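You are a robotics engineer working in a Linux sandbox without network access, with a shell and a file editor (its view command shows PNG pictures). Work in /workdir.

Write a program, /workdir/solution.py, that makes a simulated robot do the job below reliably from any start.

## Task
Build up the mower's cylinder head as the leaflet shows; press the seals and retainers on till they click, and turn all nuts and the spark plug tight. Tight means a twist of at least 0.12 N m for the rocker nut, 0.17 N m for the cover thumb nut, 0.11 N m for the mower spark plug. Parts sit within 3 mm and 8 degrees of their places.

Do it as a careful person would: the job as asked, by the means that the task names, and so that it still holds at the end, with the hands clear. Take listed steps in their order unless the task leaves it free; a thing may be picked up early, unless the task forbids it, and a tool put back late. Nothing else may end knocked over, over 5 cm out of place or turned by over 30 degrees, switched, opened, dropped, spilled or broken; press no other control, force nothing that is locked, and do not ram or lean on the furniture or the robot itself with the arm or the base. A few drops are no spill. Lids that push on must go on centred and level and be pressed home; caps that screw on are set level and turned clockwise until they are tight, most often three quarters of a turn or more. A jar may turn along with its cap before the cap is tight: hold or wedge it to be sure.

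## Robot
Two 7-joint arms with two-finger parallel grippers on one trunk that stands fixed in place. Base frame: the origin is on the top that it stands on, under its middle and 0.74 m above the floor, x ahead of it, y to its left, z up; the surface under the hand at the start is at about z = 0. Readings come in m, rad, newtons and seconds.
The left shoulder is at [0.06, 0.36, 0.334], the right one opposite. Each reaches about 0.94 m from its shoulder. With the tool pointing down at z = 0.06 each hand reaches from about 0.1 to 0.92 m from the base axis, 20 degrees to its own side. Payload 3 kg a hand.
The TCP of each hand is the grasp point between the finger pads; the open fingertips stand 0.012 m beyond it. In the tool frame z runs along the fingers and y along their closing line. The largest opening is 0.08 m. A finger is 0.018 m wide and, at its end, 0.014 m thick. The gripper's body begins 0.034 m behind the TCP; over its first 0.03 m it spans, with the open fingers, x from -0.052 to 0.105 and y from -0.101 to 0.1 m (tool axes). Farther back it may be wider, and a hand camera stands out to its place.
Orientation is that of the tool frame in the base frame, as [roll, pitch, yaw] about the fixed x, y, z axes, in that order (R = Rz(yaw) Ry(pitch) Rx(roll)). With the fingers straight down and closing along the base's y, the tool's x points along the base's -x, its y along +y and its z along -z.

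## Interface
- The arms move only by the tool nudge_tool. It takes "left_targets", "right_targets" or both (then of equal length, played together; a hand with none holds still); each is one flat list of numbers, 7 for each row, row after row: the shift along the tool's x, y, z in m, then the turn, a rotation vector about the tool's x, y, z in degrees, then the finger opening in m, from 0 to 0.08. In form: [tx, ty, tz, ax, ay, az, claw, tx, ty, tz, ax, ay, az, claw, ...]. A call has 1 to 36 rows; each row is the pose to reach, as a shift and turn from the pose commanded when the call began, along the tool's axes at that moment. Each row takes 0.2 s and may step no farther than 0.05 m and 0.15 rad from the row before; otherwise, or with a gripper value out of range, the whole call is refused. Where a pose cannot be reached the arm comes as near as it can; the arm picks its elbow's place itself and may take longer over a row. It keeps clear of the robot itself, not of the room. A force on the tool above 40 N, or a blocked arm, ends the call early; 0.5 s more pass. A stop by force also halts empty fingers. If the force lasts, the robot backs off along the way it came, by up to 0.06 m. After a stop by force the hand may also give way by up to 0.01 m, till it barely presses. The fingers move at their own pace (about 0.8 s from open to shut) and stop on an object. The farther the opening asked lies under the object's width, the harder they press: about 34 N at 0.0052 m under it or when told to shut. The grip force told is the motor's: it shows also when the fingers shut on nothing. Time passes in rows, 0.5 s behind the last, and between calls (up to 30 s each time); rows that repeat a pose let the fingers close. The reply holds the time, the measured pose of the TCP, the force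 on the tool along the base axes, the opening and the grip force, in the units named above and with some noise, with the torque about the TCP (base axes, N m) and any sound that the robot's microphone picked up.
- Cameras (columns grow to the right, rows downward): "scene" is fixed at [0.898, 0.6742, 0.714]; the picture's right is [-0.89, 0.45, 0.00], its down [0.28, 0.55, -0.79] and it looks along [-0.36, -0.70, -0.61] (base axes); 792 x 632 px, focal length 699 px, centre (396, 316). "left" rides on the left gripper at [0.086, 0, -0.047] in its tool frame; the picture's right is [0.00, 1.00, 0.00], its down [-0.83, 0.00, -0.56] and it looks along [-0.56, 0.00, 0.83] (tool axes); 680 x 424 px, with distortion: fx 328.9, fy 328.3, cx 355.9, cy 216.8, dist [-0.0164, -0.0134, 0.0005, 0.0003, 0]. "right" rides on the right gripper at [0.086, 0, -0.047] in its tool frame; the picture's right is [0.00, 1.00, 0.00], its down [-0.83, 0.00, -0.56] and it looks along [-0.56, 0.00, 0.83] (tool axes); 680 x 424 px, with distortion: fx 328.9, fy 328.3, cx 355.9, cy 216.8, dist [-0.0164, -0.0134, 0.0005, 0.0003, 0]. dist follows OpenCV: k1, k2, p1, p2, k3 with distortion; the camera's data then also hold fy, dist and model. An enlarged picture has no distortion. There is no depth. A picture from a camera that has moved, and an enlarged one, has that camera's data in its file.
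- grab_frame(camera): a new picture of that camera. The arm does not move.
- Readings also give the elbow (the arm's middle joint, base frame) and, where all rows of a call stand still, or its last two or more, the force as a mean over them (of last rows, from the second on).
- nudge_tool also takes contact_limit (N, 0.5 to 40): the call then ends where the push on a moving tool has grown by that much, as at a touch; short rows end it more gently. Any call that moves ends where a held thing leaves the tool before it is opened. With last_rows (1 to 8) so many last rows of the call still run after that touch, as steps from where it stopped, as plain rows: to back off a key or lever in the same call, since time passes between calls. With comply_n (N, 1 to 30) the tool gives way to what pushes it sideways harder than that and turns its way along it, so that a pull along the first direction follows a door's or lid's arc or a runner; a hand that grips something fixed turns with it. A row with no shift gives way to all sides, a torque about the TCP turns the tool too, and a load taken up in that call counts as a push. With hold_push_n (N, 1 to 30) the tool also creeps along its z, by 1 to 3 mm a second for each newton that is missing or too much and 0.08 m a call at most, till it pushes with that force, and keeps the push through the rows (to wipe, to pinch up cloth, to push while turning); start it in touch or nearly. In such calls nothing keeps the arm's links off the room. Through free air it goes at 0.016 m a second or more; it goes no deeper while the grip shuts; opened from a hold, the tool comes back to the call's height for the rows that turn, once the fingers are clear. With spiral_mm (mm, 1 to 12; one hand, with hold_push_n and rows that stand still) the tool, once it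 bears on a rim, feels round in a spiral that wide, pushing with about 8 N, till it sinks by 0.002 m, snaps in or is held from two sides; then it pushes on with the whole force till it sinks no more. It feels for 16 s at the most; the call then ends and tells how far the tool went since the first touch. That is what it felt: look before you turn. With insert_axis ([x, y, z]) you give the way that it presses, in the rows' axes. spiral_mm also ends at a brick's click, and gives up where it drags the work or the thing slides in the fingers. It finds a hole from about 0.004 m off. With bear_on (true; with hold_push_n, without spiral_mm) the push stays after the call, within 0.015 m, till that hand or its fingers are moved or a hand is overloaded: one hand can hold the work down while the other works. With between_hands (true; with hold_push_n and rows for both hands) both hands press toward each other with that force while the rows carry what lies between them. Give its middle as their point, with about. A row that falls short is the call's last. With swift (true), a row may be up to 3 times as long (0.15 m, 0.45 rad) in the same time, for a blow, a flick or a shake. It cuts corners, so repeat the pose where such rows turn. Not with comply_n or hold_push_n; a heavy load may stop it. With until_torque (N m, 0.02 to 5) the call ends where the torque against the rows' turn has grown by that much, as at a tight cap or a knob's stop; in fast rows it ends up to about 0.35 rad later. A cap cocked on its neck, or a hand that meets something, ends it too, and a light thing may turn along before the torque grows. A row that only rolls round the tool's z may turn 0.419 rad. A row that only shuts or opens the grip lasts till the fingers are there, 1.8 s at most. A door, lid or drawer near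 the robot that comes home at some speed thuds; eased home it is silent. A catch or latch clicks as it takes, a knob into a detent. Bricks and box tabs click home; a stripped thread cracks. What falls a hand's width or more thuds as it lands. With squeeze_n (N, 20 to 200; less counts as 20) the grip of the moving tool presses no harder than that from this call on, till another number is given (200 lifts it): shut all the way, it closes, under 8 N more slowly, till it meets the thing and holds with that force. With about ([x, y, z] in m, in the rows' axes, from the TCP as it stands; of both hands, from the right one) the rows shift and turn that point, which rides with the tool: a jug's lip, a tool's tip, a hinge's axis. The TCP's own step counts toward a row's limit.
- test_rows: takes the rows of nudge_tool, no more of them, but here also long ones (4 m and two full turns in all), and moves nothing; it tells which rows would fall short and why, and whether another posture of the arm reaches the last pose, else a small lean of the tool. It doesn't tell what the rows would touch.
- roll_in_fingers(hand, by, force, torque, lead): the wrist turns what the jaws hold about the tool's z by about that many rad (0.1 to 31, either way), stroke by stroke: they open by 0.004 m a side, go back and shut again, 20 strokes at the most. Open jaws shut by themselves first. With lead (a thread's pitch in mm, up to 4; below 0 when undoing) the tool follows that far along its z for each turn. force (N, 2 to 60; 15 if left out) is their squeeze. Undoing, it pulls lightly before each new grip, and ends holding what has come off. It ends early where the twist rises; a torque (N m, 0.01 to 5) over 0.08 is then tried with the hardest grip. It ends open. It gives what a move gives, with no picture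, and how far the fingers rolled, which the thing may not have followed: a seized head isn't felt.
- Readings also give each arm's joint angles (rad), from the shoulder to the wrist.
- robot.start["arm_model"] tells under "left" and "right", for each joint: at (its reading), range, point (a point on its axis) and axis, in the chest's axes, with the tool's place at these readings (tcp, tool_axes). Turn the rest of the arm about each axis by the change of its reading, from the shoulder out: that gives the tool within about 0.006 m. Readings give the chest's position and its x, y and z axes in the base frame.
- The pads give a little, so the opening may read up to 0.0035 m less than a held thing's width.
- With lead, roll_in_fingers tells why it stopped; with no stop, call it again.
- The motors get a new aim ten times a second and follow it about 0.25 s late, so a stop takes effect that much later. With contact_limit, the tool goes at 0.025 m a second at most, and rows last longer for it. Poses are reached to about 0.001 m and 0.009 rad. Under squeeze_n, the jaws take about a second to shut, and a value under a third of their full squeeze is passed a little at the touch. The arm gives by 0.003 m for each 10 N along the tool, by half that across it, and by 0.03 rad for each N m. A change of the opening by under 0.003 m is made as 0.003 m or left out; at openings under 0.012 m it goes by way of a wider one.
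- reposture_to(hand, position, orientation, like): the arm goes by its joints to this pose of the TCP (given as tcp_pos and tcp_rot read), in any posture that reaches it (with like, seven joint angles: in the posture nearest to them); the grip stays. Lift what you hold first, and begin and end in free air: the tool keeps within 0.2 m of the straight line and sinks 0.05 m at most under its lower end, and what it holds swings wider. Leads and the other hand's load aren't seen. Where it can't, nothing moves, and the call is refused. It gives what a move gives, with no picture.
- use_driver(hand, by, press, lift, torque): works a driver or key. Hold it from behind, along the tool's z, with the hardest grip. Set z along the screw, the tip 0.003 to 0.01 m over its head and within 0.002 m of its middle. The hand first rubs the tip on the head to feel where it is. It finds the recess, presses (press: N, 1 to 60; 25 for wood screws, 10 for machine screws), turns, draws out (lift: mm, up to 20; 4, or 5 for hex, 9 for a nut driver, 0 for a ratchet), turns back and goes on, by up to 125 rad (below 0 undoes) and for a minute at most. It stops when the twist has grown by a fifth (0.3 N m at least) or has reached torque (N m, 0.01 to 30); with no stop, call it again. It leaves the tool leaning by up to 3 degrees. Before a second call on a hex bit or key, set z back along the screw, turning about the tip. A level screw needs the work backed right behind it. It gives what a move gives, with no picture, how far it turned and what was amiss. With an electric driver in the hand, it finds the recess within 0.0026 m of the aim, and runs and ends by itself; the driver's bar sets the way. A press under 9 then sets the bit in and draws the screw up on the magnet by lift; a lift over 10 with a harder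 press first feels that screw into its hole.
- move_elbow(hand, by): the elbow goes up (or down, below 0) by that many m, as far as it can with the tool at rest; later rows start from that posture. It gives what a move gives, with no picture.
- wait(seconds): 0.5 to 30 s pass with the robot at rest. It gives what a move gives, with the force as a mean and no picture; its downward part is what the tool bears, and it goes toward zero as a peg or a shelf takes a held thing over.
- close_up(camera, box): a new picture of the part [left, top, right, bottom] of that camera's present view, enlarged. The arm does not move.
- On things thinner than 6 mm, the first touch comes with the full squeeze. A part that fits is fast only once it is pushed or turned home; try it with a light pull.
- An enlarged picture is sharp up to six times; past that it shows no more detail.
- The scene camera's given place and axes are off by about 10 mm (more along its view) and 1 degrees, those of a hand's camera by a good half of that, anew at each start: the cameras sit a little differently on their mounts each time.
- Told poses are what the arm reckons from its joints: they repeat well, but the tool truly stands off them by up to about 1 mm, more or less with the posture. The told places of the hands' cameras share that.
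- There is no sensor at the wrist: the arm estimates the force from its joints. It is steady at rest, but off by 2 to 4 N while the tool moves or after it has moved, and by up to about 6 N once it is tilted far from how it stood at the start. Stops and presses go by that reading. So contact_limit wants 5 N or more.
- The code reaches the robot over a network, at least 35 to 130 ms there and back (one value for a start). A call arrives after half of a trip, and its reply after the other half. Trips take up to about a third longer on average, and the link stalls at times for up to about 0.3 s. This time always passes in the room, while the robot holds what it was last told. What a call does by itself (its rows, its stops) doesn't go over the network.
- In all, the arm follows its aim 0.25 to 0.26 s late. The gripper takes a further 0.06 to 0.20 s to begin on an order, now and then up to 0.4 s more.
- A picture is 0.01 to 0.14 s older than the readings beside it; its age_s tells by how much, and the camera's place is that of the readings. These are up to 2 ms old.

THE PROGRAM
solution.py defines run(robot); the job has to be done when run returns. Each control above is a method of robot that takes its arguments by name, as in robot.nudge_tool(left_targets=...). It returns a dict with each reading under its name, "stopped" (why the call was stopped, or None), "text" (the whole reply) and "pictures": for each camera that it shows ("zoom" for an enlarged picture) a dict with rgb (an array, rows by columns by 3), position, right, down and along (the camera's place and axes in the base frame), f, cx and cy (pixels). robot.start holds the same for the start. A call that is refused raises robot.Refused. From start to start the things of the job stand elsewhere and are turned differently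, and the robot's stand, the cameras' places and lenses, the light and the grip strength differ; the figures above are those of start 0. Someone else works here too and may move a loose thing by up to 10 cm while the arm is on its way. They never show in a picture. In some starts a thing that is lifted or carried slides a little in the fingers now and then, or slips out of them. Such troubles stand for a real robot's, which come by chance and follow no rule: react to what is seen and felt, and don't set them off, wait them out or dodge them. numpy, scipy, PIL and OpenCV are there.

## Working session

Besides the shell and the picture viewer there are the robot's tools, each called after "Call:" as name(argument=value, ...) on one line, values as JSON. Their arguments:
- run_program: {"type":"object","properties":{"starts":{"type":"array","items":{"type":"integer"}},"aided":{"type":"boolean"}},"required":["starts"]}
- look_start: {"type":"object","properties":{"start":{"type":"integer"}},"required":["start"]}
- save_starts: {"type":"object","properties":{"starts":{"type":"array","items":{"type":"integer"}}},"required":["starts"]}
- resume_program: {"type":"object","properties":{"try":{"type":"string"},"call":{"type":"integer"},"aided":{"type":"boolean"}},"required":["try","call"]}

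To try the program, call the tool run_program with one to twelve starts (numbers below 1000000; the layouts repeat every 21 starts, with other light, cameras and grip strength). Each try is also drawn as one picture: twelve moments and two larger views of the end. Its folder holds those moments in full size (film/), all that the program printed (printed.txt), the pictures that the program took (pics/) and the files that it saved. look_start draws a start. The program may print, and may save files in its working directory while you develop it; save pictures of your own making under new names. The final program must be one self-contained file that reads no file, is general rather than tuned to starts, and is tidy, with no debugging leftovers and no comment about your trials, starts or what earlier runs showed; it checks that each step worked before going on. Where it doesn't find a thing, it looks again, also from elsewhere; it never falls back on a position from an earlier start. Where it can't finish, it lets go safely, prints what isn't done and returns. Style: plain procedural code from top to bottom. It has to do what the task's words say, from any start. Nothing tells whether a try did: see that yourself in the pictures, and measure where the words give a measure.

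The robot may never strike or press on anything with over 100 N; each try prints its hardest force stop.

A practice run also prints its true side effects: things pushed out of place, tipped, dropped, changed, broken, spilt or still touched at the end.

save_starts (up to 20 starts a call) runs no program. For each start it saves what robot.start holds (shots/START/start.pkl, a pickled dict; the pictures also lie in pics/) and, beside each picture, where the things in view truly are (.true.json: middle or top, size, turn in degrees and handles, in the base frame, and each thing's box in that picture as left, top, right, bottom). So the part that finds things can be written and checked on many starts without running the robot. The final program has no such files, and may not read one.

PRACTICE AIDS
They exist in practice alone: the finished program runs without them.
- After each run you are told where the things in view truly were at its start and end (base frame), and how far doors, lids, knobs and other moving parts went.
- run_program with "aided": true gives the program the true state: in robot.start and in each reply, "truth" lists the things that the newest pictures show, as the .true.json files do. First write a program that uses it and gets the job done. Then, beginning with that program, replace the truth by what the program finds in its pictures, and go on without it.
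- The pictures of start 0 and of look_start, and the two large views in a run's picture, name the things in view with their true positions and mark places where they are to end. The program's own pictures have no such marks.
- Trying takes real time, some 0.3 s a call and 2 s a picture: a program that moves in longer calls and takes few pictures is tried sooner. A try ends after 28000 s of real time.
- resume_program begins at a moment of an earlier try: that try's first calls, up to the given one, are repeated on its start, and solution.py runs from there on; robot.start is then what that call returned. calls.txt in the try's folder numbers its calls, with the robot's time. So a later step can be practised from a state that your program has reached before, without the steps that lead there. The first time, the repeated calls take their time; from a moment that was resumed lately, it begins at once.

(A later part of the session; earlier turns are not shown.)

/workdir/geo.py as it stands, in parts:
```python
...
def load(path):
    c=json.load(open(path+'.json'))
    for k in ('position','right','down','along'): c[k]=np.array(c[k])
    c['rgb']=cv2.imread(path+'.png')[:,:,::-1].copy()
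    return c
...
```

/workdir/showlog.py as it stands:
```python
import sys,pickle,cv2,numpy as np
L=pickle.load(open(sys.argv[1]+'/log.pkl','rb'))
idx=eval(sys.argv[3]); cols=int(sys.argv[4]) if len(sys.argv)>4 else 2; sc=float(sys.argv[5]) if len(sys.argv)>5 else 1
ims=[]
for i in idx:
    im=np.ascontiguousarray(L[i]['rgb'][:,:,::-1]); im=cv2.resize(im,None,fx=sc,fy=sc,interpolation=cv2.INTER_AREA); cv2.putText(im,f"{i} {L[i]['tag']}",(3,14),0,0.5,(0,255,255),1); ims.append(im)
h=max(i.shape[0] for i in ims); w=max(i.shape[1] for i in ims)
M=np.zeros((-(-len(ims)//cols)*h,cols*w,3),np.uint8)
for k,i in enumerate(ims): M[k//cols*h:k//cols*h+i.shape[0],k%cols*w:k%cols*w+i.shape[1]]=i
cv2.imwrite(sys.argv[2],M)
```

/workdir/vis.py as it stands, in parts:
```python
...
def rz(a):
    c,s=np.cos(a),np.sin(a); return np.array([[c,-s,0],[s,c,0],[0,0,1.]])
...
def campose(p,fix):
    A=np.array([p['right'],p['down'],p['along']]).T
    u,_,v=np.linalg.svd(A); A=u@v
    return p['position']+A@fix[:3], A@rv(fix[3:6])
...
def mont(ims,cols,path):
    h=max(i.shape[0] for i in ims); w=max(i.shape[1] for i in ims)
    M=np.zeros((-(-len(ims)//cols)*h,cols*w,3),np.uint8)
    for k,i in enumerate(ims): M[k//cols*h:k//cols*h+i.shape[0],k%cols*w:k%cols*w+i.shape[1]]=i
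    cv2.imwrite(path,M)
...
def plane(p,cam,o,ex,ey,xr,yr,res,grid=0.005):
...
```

View /workdir/pics/a.png

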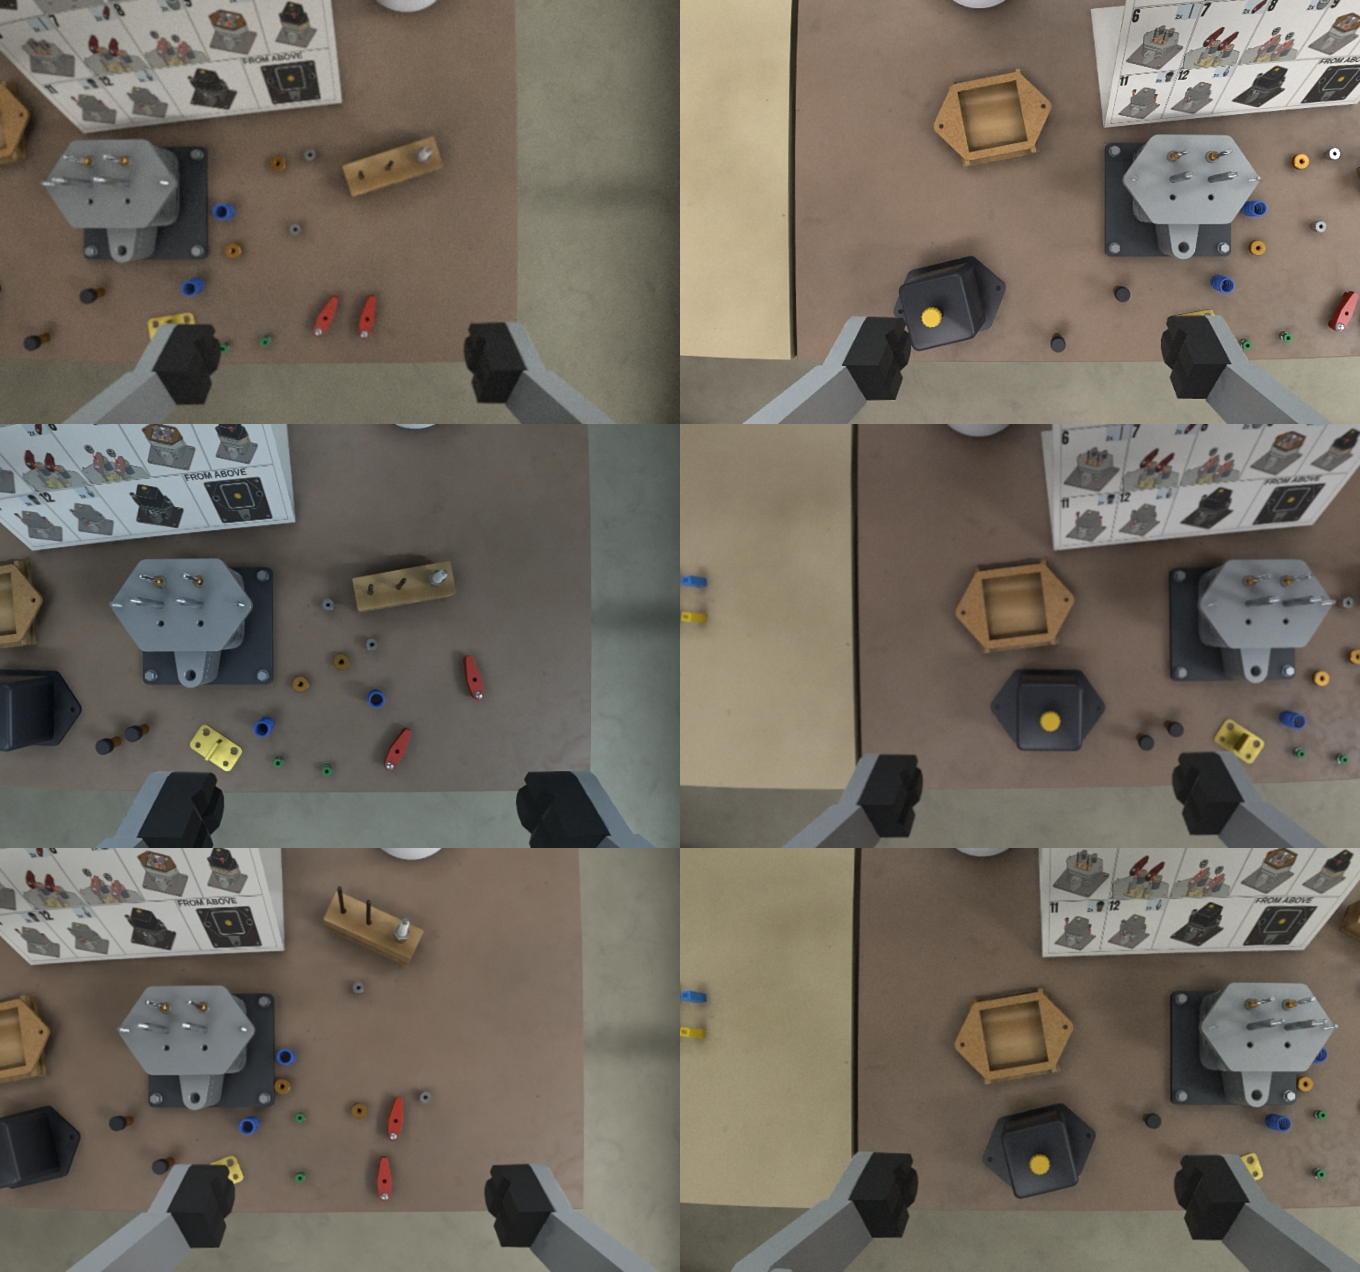

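View /workdir/pics/b.png

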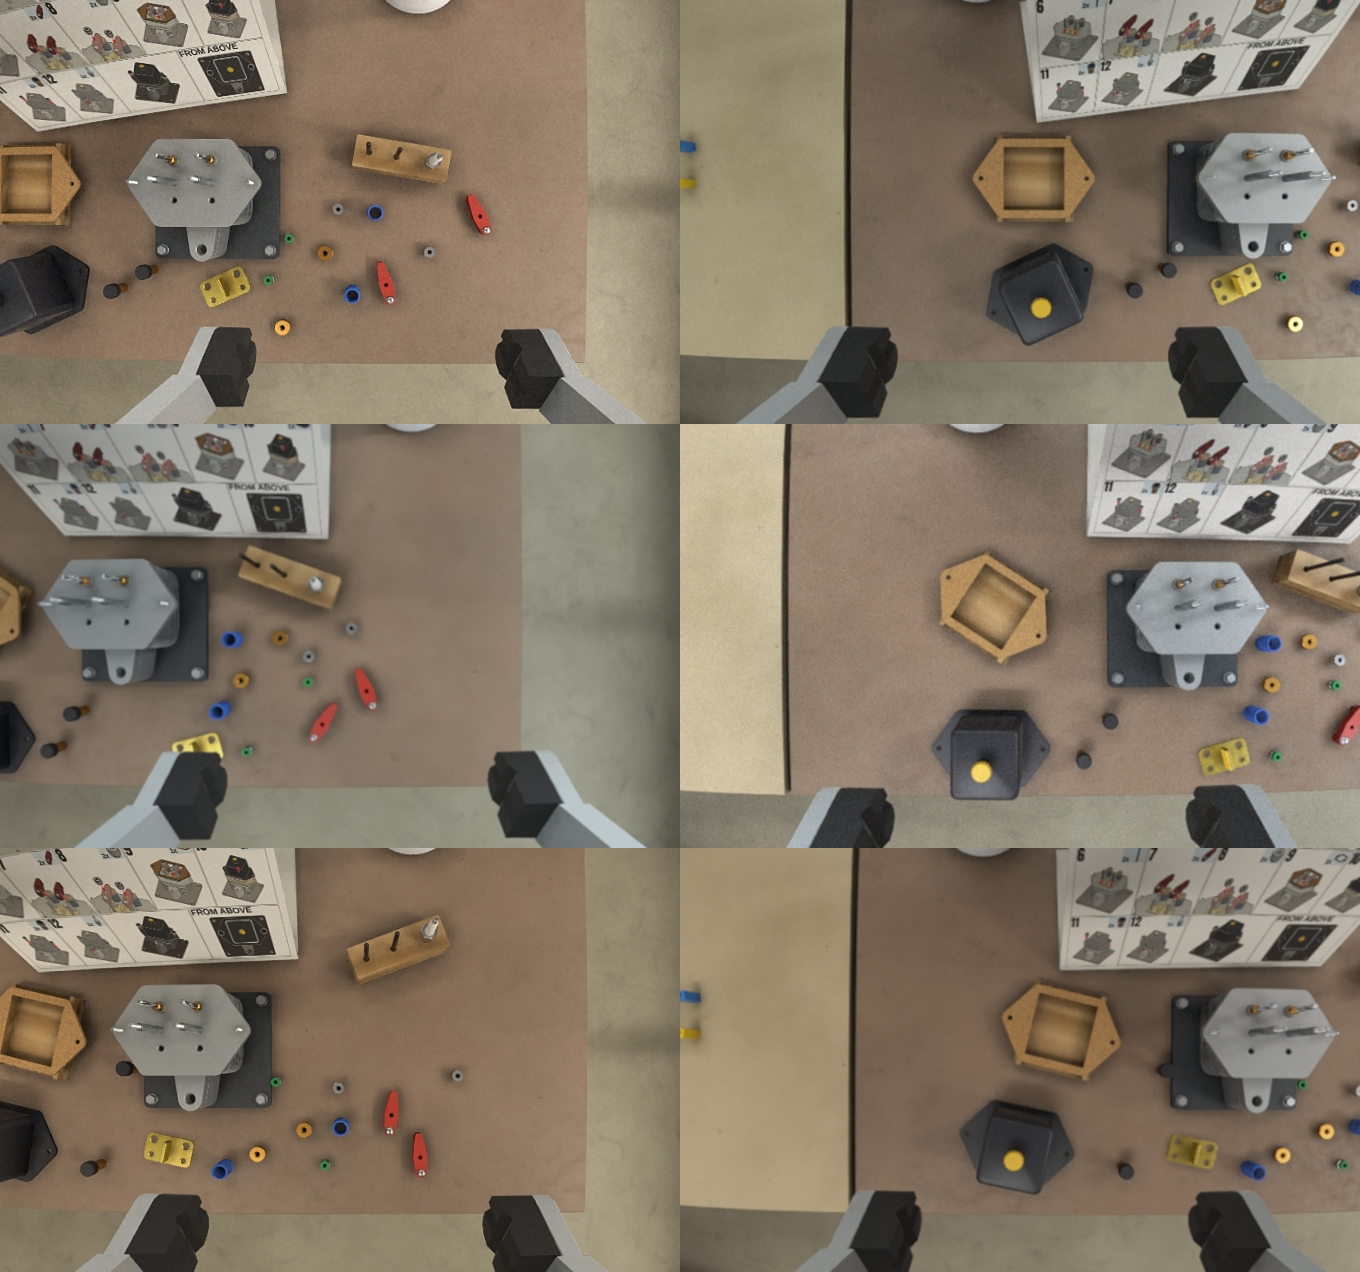

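View /workdir/pics/c.png

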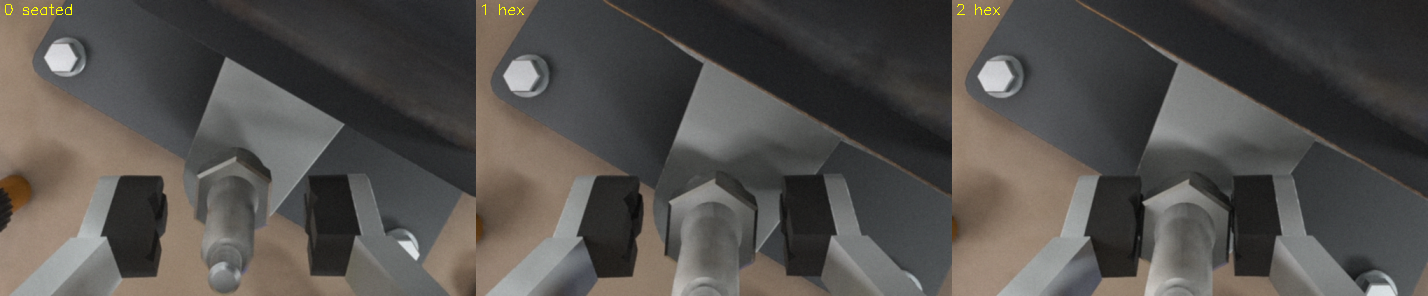

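```bash
cd /workdir; python -c "
import pickle
for r in ['004','008','010','016','017']:
    L=pickle.load(open(f'runs/{r}_start0/log.pkl','rb'))
    print(r,[(i,p['tag']) for i,p in enumerate(L)])
"
```

```text
004 [(0, 'head'), (1, 'head'), (2, 'head'), (3, 'head'), (4, 'head'), (5, 'head'), (6, 'head'), (7, 'head'), (8, 'head'), (9, 'head'), (10, 'head'), (11, 'head'), (12, 'head'), (13, 'head'), (14, 'head'), (15, 'head'), (16, 'head'), (17, 'head'), (18, 'head'), (19, 'head'), (20, 'fingers'), (21, 'fingers'), (22, 'fingers'), (23, 'fingers'), (24, 'fingers'), (25, 'seal'), (26, 'seal'), (27, 'spring'), (28, 'spring'), (29, 'plate'), (30, 'plate'), (31, 'ret'), (32, 'ret'), (33, 'nut'), (34, 'nut'), (35, 'rocker'), (36, 'rocker'), (37, 'rack'), (38, 'rack'), (39, 'rack'), (40, 'cover'), (41, 'cover'), (42, 'cover'), (43, 'cover'), (44, 'gasket'), (45, 'gasket'), (46, 'gasket'), (47, 'gasket'), (48, 'thumb'), (49, 'thumb'), (50, 'thumb'), (51, 'thumb'), (52, 'head'), (53, 'head'), (54, 'head'), (55, 'head')]
008 [(0, 'seal open'), (1, 'seal shut'), (2, 'seal hover'), (3, 'seal desc'), (4, 'seal touch'), (5, 'seal open'), (6, 'seal shut'), (7, 'seal hover'), (8, 'seal desc'), (9, 'seal touch'), (10, 'spring open'), (11, 'spring shut'), (12, 'spring hover'), (13, 'spring desc'), (14, 'spring open'), (15, 'spring shut'), (16, 'spring hover'), (17, 'spring desc'), (18, 'ret open'), (19, 'ret shut'), (20, 'ret hover'), (21, 'ret desc'), (22, 'ret touch'), (23, 'ret open'), (24, 'ret shut'), (25, 'ret hover'), (26, 'ret desc'), (27, 'ret touch'), (28, 'plate open'), (29, 'plate shut'), (30, 'plate hover'), (31, 'plate desc'), (32, 'end')]
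010 [(0, 'rocker held'), (1, 'rocker hover'), (2, 'rocker desc'), (3, 'rocker'), (4, 'nut open'), (5, 'nut shut'), (6, 'nut hover'), (7, 'nut desc')]
016 [(0, 'g open'), (1, 'g shut'), (2, 'g hover'), (3, 'g drop'), (4, 'g hover'), (5, 'g drop'), (6, 'g hover'), (7, 'g drop'), (8, 'g hover'), (9, 'g drop'), (10, 'c open'), (11, 'c shut'), (12, 'c high'), (13, 'c hover'), (14, 'c hover'), (15, 'c done'), (16, 'thumb open'), (17, 'thumb shut'), (18, 'thumb hover'), (19, 'thumb desc')]
017 [(0, 'plug above'), (1, 'p open'), (2, 'p held'), (3, 'p hover'), (4, 'p desc')]
```

```bash
cd /workdir; python showlog.py runs/008_start0 pics/a.png "[0,1,2,3,10,11,12,13,18,19,20,21,28,29,30,31]" 4 0.55; python showlog.py runs/010_start0 pics/b1.png "range(8)" 4 0.55;  python showlog.py runs/016_start0 pics/b2.png "[0,1,2,3,10,11,12,13,16,17,18,19]" 4 0.55; python showlog.py runs/017_start0 pics/b3.png "[1,2,3,4]" 4 0.55; python -c "
import cv2,numpy as np
cv2.imwrite('pics/b.png',np.vstack([cv2.imread(f'pics/b{i}.png') for i in (1,2,3)]))"; python showlog.py runs/004_start0 pics/c.png "[1,5,25,26,27,28,29,31,32,33,34,35,37,38,39,48]" 4 0.55
```

```text
(no output)
```

View /workdir/pics/a.png

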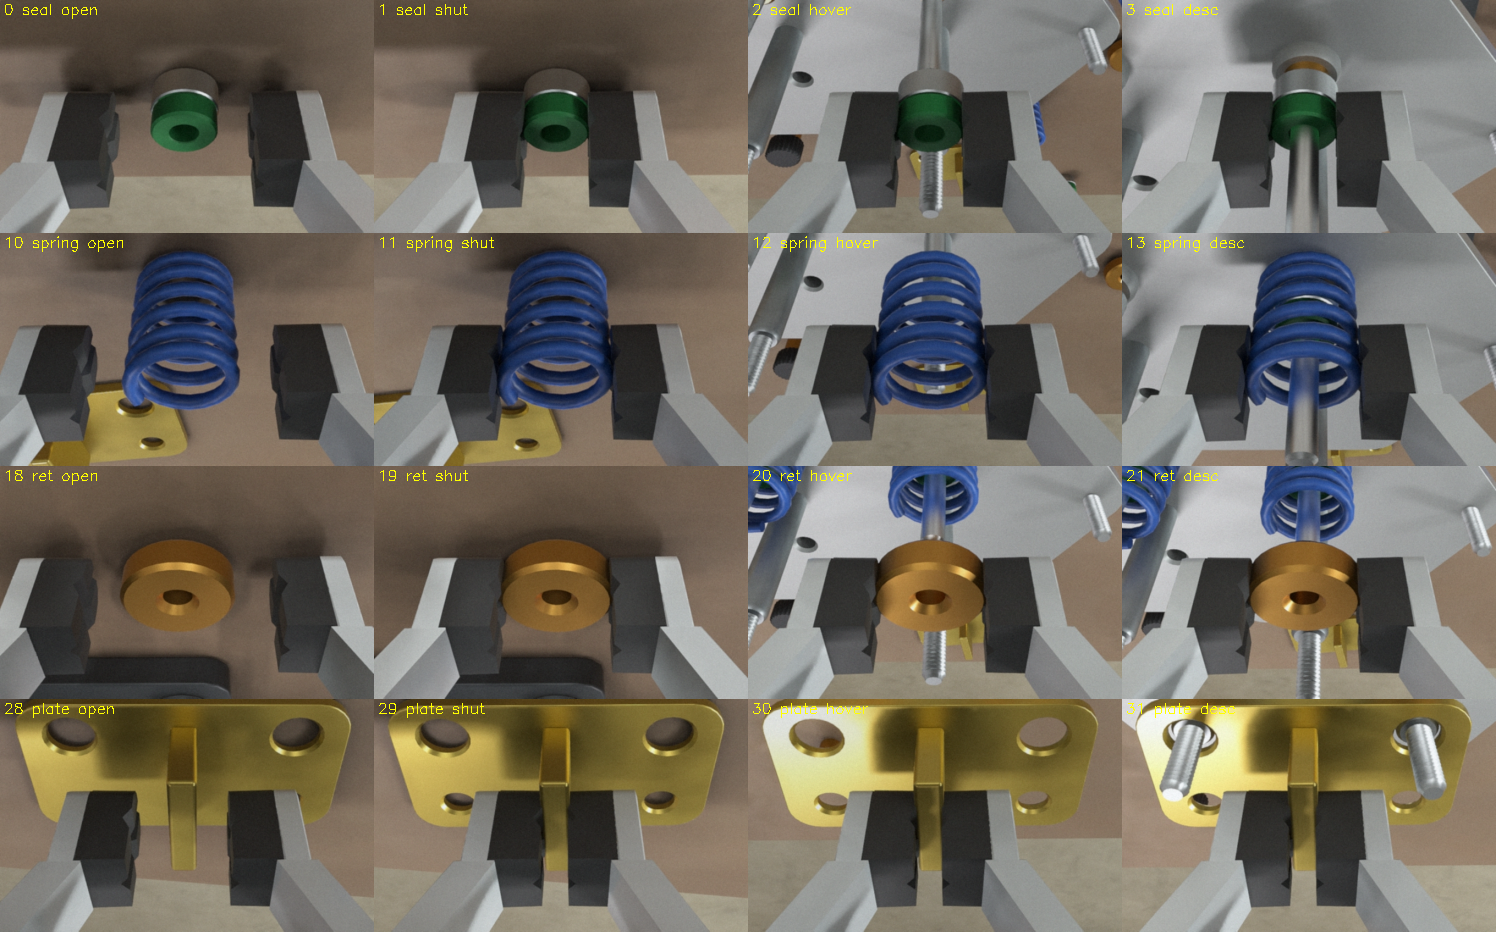

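View /workdir/pics/b.png

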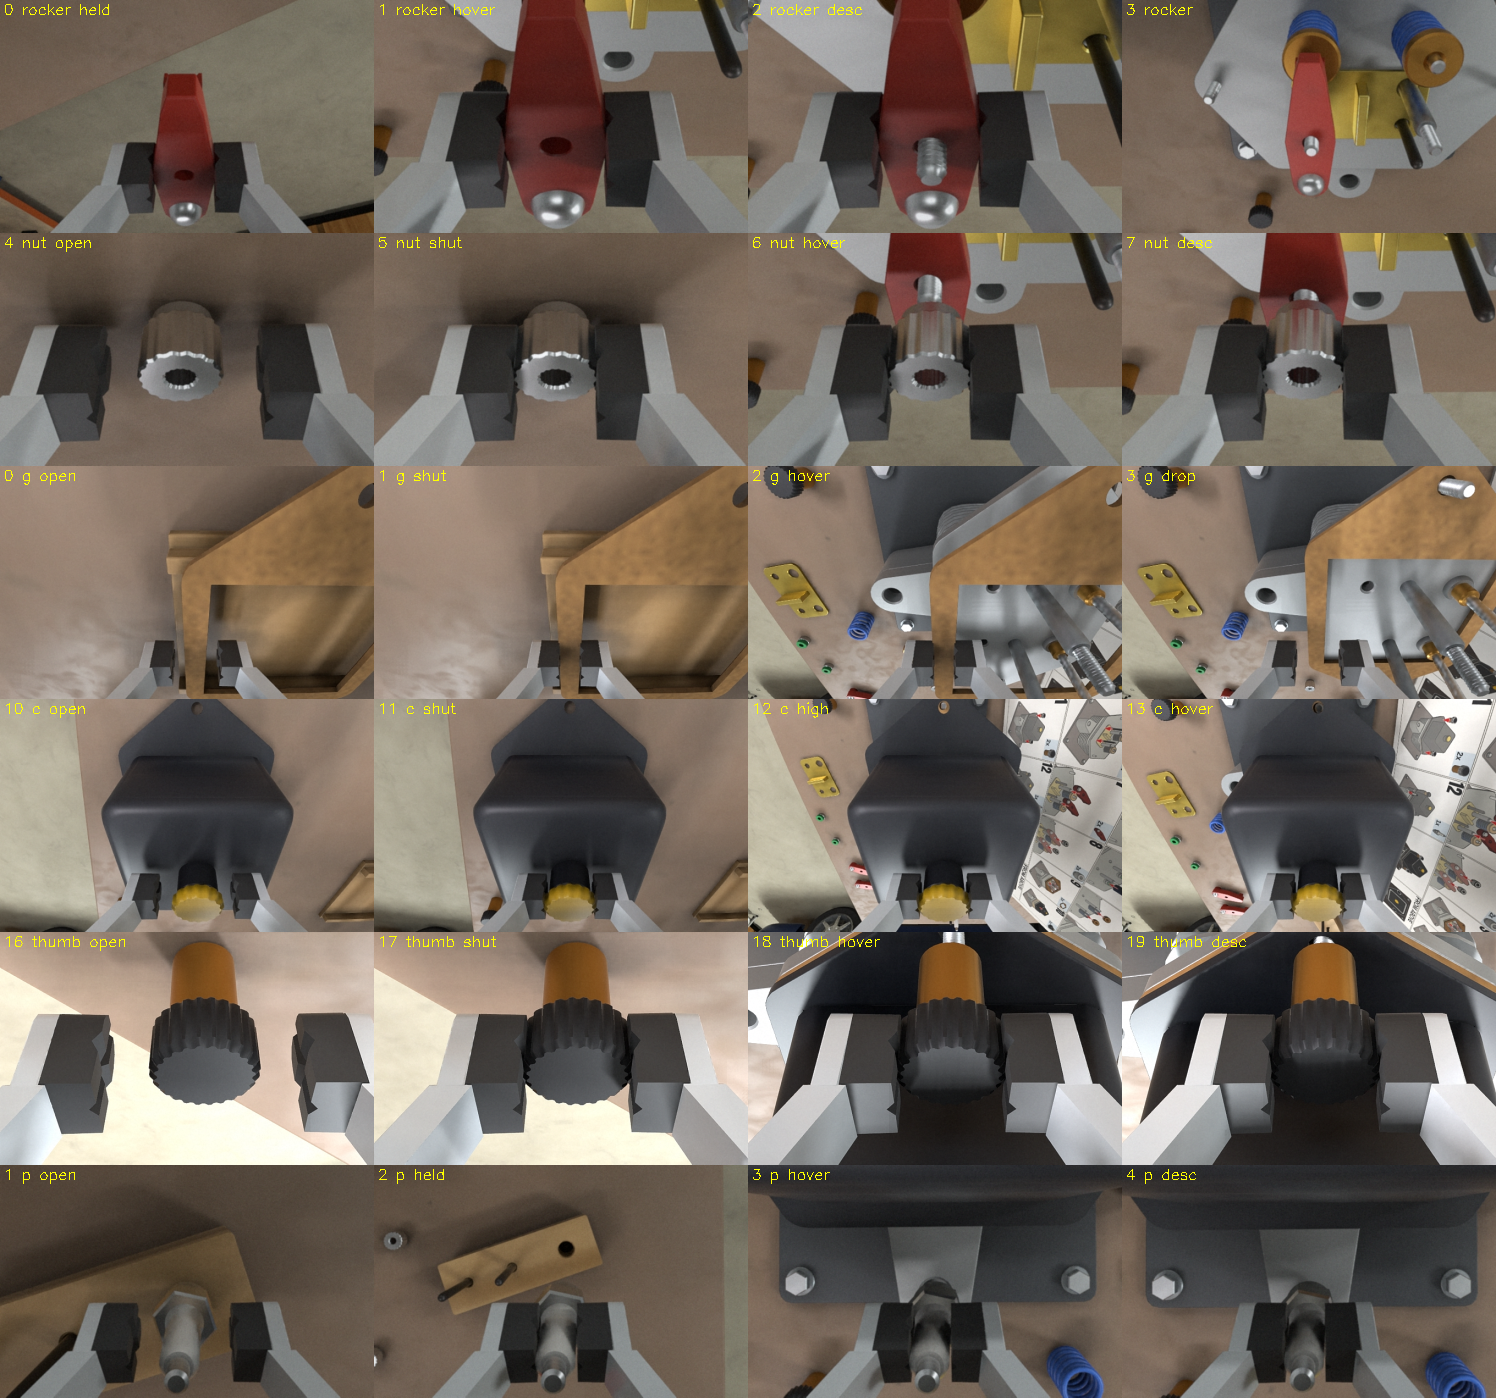

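View /workdir/pics/c.png

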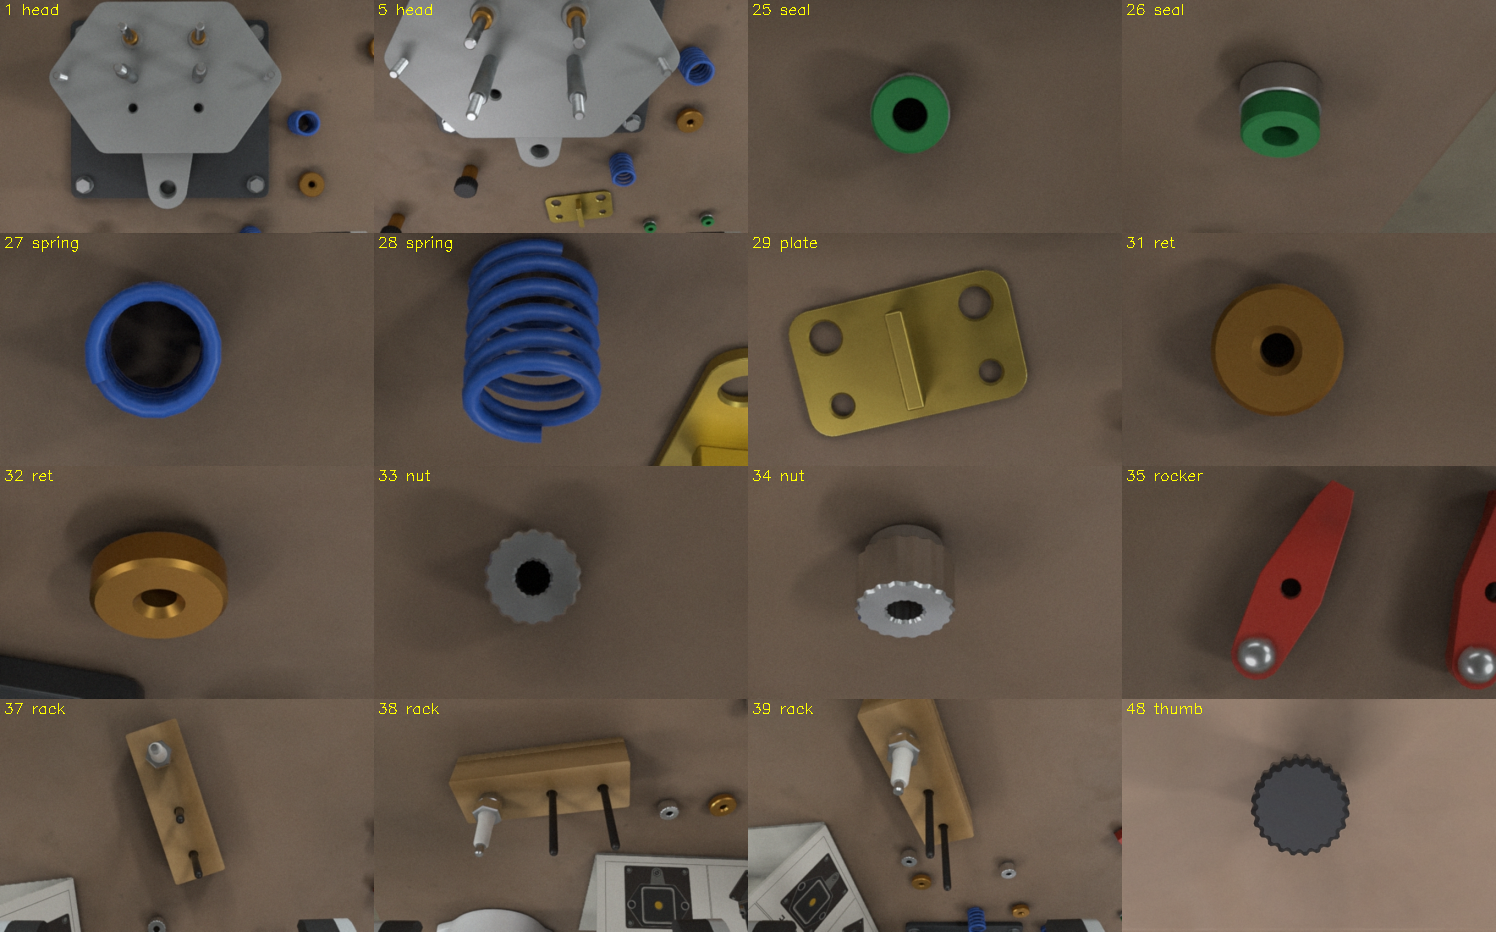

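```bash
cd /workdir; df -h . | tail -1; ls runs/008_start0 runs/008_start0/pics | head -30; python - <<'E'
import pickle,numpy as np
from vis import *
for r in ['008','010','016','017']:
    L=pickle.load(open(f'runs/{r}_start0/log.pkl','rb'))
    print(r,[(p['tag'],round(np.degrees(np.arctan2(-p['R'][0,1],p['R'][1,1])))) for p in L if 'hover' in p['tag'] or 'touch' in p['tag']])
d=pickle.load(open('shots/0/start.pkl','rb'))
print(d.keys()); print(d['arm_model']['left']); print({k:v for k,v in d['pictures']['left'].items() if k!='rgb'})
import json
for t in json.load(open('shots/0/pics/000_scene.true.json')) if True else []: print(t)
E
```

```text
/dev/vda        252G  2.1G   80G   3% /
runs/008_start0:
calls.txt
film
film.png
log.pkl
pics
printed.txt
solution.py

runs/008_start0/pics:
000_left.json
000_left.png
000_right.json
000_right.png
000_scene.json
000_scene.png
008_zoom.json
008_zoom.png
010_zoom.json
010_zoom.png
018_zoom.json
018_zoom.png
020_zoom.json
020_zoom.png
028_zoom.json
028_zoom.png
046_zoom.json
046_zoom.png
049_zoom.json
049_zoom.png
008 [('seal hover', 0), ('seal touch', 0), ('seal hover', 0), ('seal touch', -1), ('spring hover', 0), ('spring hover', 0), ('ret hover', 0), ('ret touch', 0), ('ret hover', 0), ('ret touch', 0), ('plate hover', 0)]
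010 [('rocker hover', 0), ('nut hover', 0)]
016 [('g hover', 90), ('g hover', 90), ('g hover', 90), ('g hover', 91), ('c hover', 90), ('c hover', 90), ('thumb hover', 90)]
017 [('p hover', 0)]
dict_keys(['stopped', 'text', 'clock', 'left_tcp_pos', 'left_tcp_rot', 'left_ft_force', 'left_moment', 'left_gripper_width', 'left_grasp_force', 'left_joint angles', 'left_elbow', 'right_tcp_pos', 'right_tcp_rot', 'right_ft_force', 'right_moment', 'right_gripper_width', 'right_grasp_force', 'right_joint angles', 'right_elbow', 'chest position', 'chest axes', 'pictures', 'arm_model'])
{'at': [0.37036, 0.18466, 0.07261, 1.76034, -0.01414, 1.19677, 0.44663], 'range': [[-2.86234, 2.86234], [-1.72788, 1.72788], [-2.86234, 2.86234], [0.10472, 3.03687], [-2.86234, 2.86234], [-0.57596, 3.12414], [-3.64774, 2.07694]], 'point': [[0.06, 0.36, 0.0], [0.06, 0.36, 0.0], [0.1141, 0.339, 0.3107], [0.1873, 0.3042, 0.2956], [0.5374, 0.1377, 0.2322], [0.5374, 0.1377, 0.2322], [0.6168, 0.0997, 0.1252]], 'axis': [[0.0, 0.0, -1.0], [0.3619, 0.9322, 0.0], [-0.1712, 0.0664, -0.983], [0.4274, 0.904, -0.0133], [-0.8396, 0.4023, 0.365], [0.4321, 0.9018, -0.0001], [-0.0003, 0.0002, 1.0]], 'slides': [False, False, False, False, False, False, False], 'tcp': [0.6168, 0.0996, 0.0252], 'tool_axes': [[-1.0, 0.0003, -0.0003], [0.0003, 1.0, -0.0002], [0.0003, -0.0002, -1.0]]}
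{'position': array([0.5311, 0.1001, 0.4074]), 'right': array([-8.e-04,  1.e+00, -3.e-04]), 'down': array([8.258e-01, 8.000e-04, 5.639e-01]), 'along': array([ 5.639e-01,  2.000e-04, -8.258e-01]), 'f': 328.9, 'cx': 355.9, 'cy': 216.8, 'fy': 328.3, 'dist': array([-0.0164, -0.0134,  0.0005,  0.0003,  0.    ]), 'model': 'radial', 'age_s': 0.046}
time_s
things
```

```bash
cd /workdir; python - <<'E'
import pickle,numpy as np,json
from vis import *
d=json.load(open('shots/0/pics/000_scene.true.json'))
for t in d['things']: print(t)
L=pickle.load(open('runs/004_start0/log.pkl','rb')); xl,xr=pickle.load(open('cal.pkl','rb'))
for p in L: p['off']=-.5
import showlog if False else None
E
python - <<'E'
import pickle,numpy as np,json
from vis import *
d=json.load(open('shots/0/pics/000_scene.true.json'))
seen=set()
for t in d['things']:
    if t['name'] not in seen: print(t); seen.add(t['name'])
E
python showlog.py runs/004_start0 pics/a.png "[4,6,8,10,12,14,16,18,44,45,46,47]" 3 0.7
```

```text
{'name': 'valve spring', 'centre': [0.571, 0.022, 0.015], 'size': [0.025, 0.024, 0.03], 'yaw': 83.0, 'tilt': 0, 'foot_top_z': [0.0, 0.03], 'box': [379, 386, 396, 411]}
{'name': 'pushrod', 'centre': [0.403, 0.285, 0.055], 'size': [0.006, 0.006, 0.094], 'yaw': 108.0, 'tilt': 2, 'foot_top_z': [0.008, 0.102], 'box': [601, 436, 614, 477]}
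{'name': 'rocker arm', 'centre': [0.619, 0.23, 0.01], 'size': [0.022, 0.07, 0.019], 'yaw': 62.0, 'tilt': 0, 'foot_top_z': [0.0, 0.019], 'box': [401, 511, 459, 531]}
{'name': 'guide plate', 'centre': [0.642, -0.02, 0.01], 'size': [0.076, 0.044, 0.019], 'yaw': 99.0, 'tilt': 0, 'foot_top_z': [0.0, 0.019], 'box': [307, 384, 357, 424]}
{'name': 'cork gasket', 'centre': [0.311, -0.337, 0.018], 'size': [0.184, 0.12, 0.004], 'yaw': 101.0, 'tilt': 0, 'foot_top_z': [0.016, 0.02], 'box': [384, 222, 465, 262]}
{'name': 'rocker cover', 'centre': [0.598, -0.407, 0.049], 'size': [0.184, 0.12, 0.097], 'yaw': 104.0, 'tilt': 0, 'foot_top_z': [0.0, 0.097], 'box': [230, 217, 313, 291]}
{'name': 'stem seal', 'centre': [0.66, 0.133, 0.006], 'size': [0.015, 0.014, 0.012], 'yaw': 95.0, 'tilt': 0, 'foot_top_z': [0.0, 0.012], 'box': [360, 473, 371, 487]}
{'name': 'spring retainer', 'centre': [0.377, 0.154, 0.005], 'size': [0.025, 0.024, 0.01], 'yaw': 66.0, 'tilt': 0, 'foot_top_z': [0.0, 0.011], 'box': [543, 409, 561, 424]}
{'name': 'rocker nut', 'centre': [0.365, 0.206, 0.008], 'size': [0.018, 0.017, 0.015], 'yaw': 77.0, 'tilt': 0, 'foot_top_z': [0.0, 0.015], 'box': [576, 429, 590, 445]}
{'name': 'cover thumb nut', 'centre': [0.66, -0.236, 0.016], 'size': [0.023, 0.023, 0.032], 'yaw': 109.0, 'tilt': 0, 'foot_top_z': [0.0, 0.032], 'box': [261, 307, 276, 329]}  File "<stdin>", line 7
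    import showlog if False else None
                   ^^
SyntaxError: invalid syntax
```

View /workdir/pics/a.png

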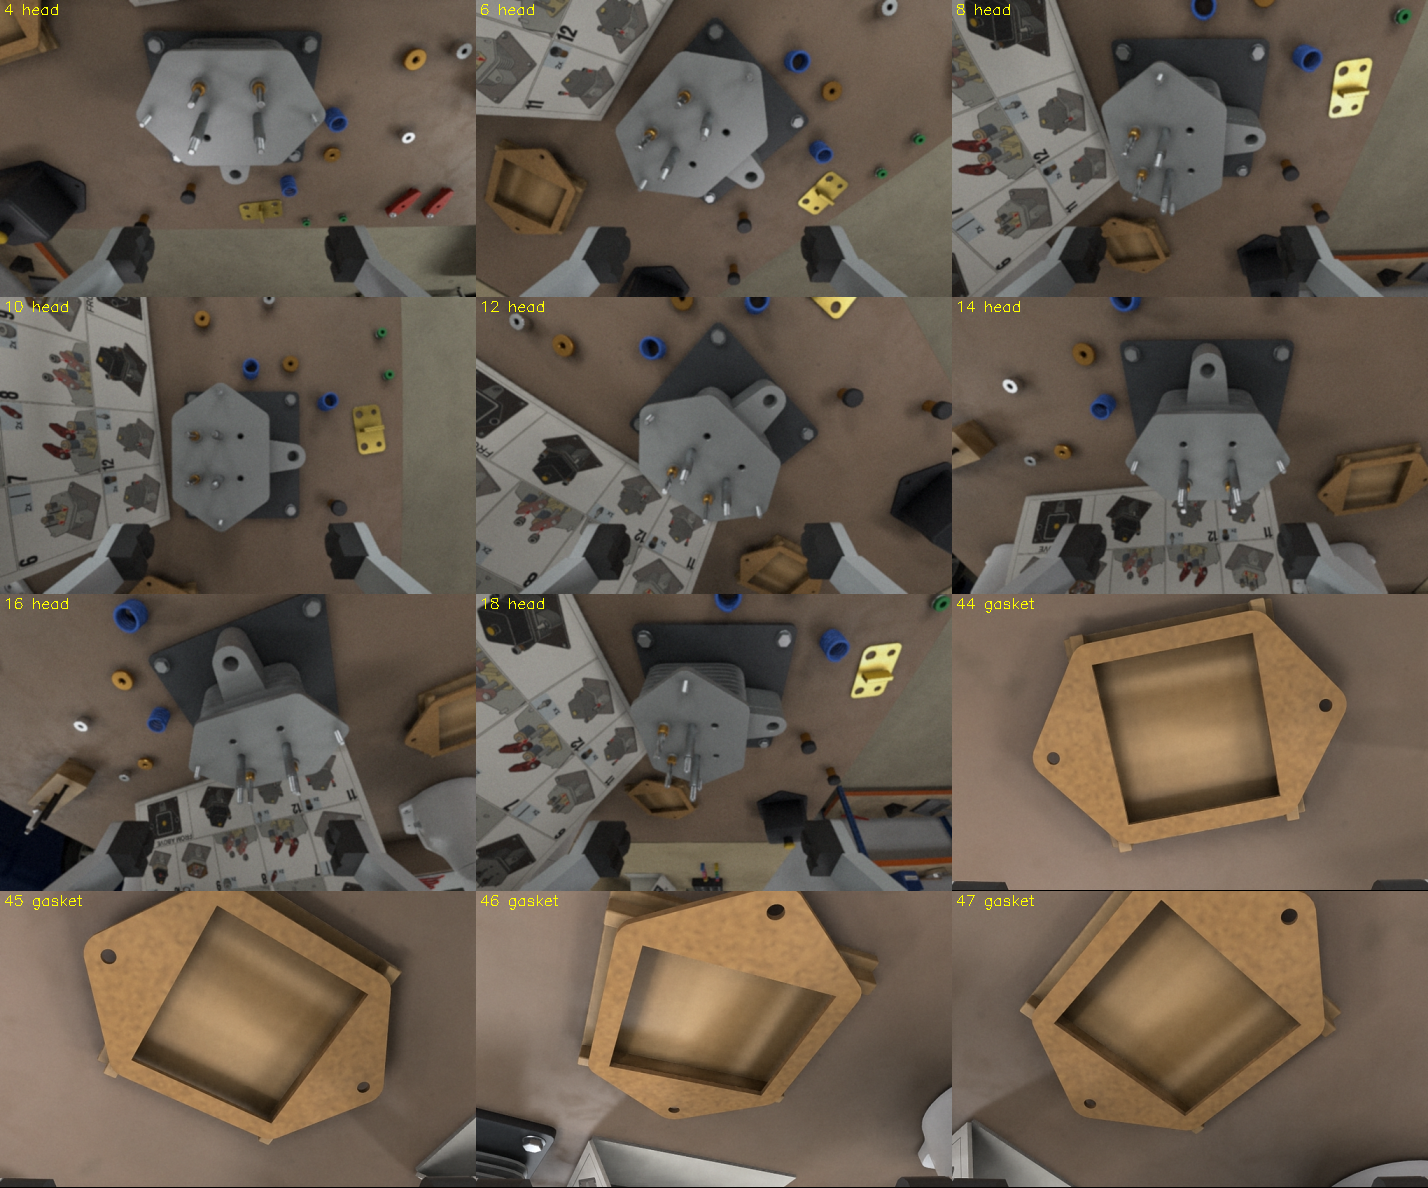

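```bash
cd /workdir; python - <<'E'
import pickle,numpy as np,json
from vis import *
L=pickle.load(open('runs/004_start0/log.pkl','rb')); xl,xr=pickle.load(open('cal.pkl','rb'))
for p in L: p['off']=-.5
H=np.array([.41583,-.06012,.0855]); R=rz(.005)
ims=[]
def top(i,o,R,xr_,yr_,fix,res=4e-4,g=.02): p=L[i]; return plane(p,campose(p,fix[:6]),o,R[:,0],R[:,1],xr_,yr_,res,g)
ims.append(top(18,H+[0,0,-.077],R,(-.1,.14),(-.12,.12),xl))
ims.append(top(14,H+[0,0,-.0246],R,(-.1,.14),(-.12,.12),xl))
ims.append(top(10,H+[0,0,-.077],R,(-.1,.14),(-.12,.12),xl))
ims.append(top(37,[.385,.34,.040],rz(np.radians(108)),(-.12,.12),(-.12,.12),xl))
ims.append(top(44,[.312,-.338,.016],rz(.195),(-.12,.12),(-.12,.12),xr))
p=L[18]; ims.append(plane(p,campose(p,xl[:6]),H+[0,.058,0],R[:,0],[0,0,1],(-.1,.14),(-.15,.09),4e-4,.02))
mont(ims,3,'pics/a.png')
E
```

```text
(no output)
```

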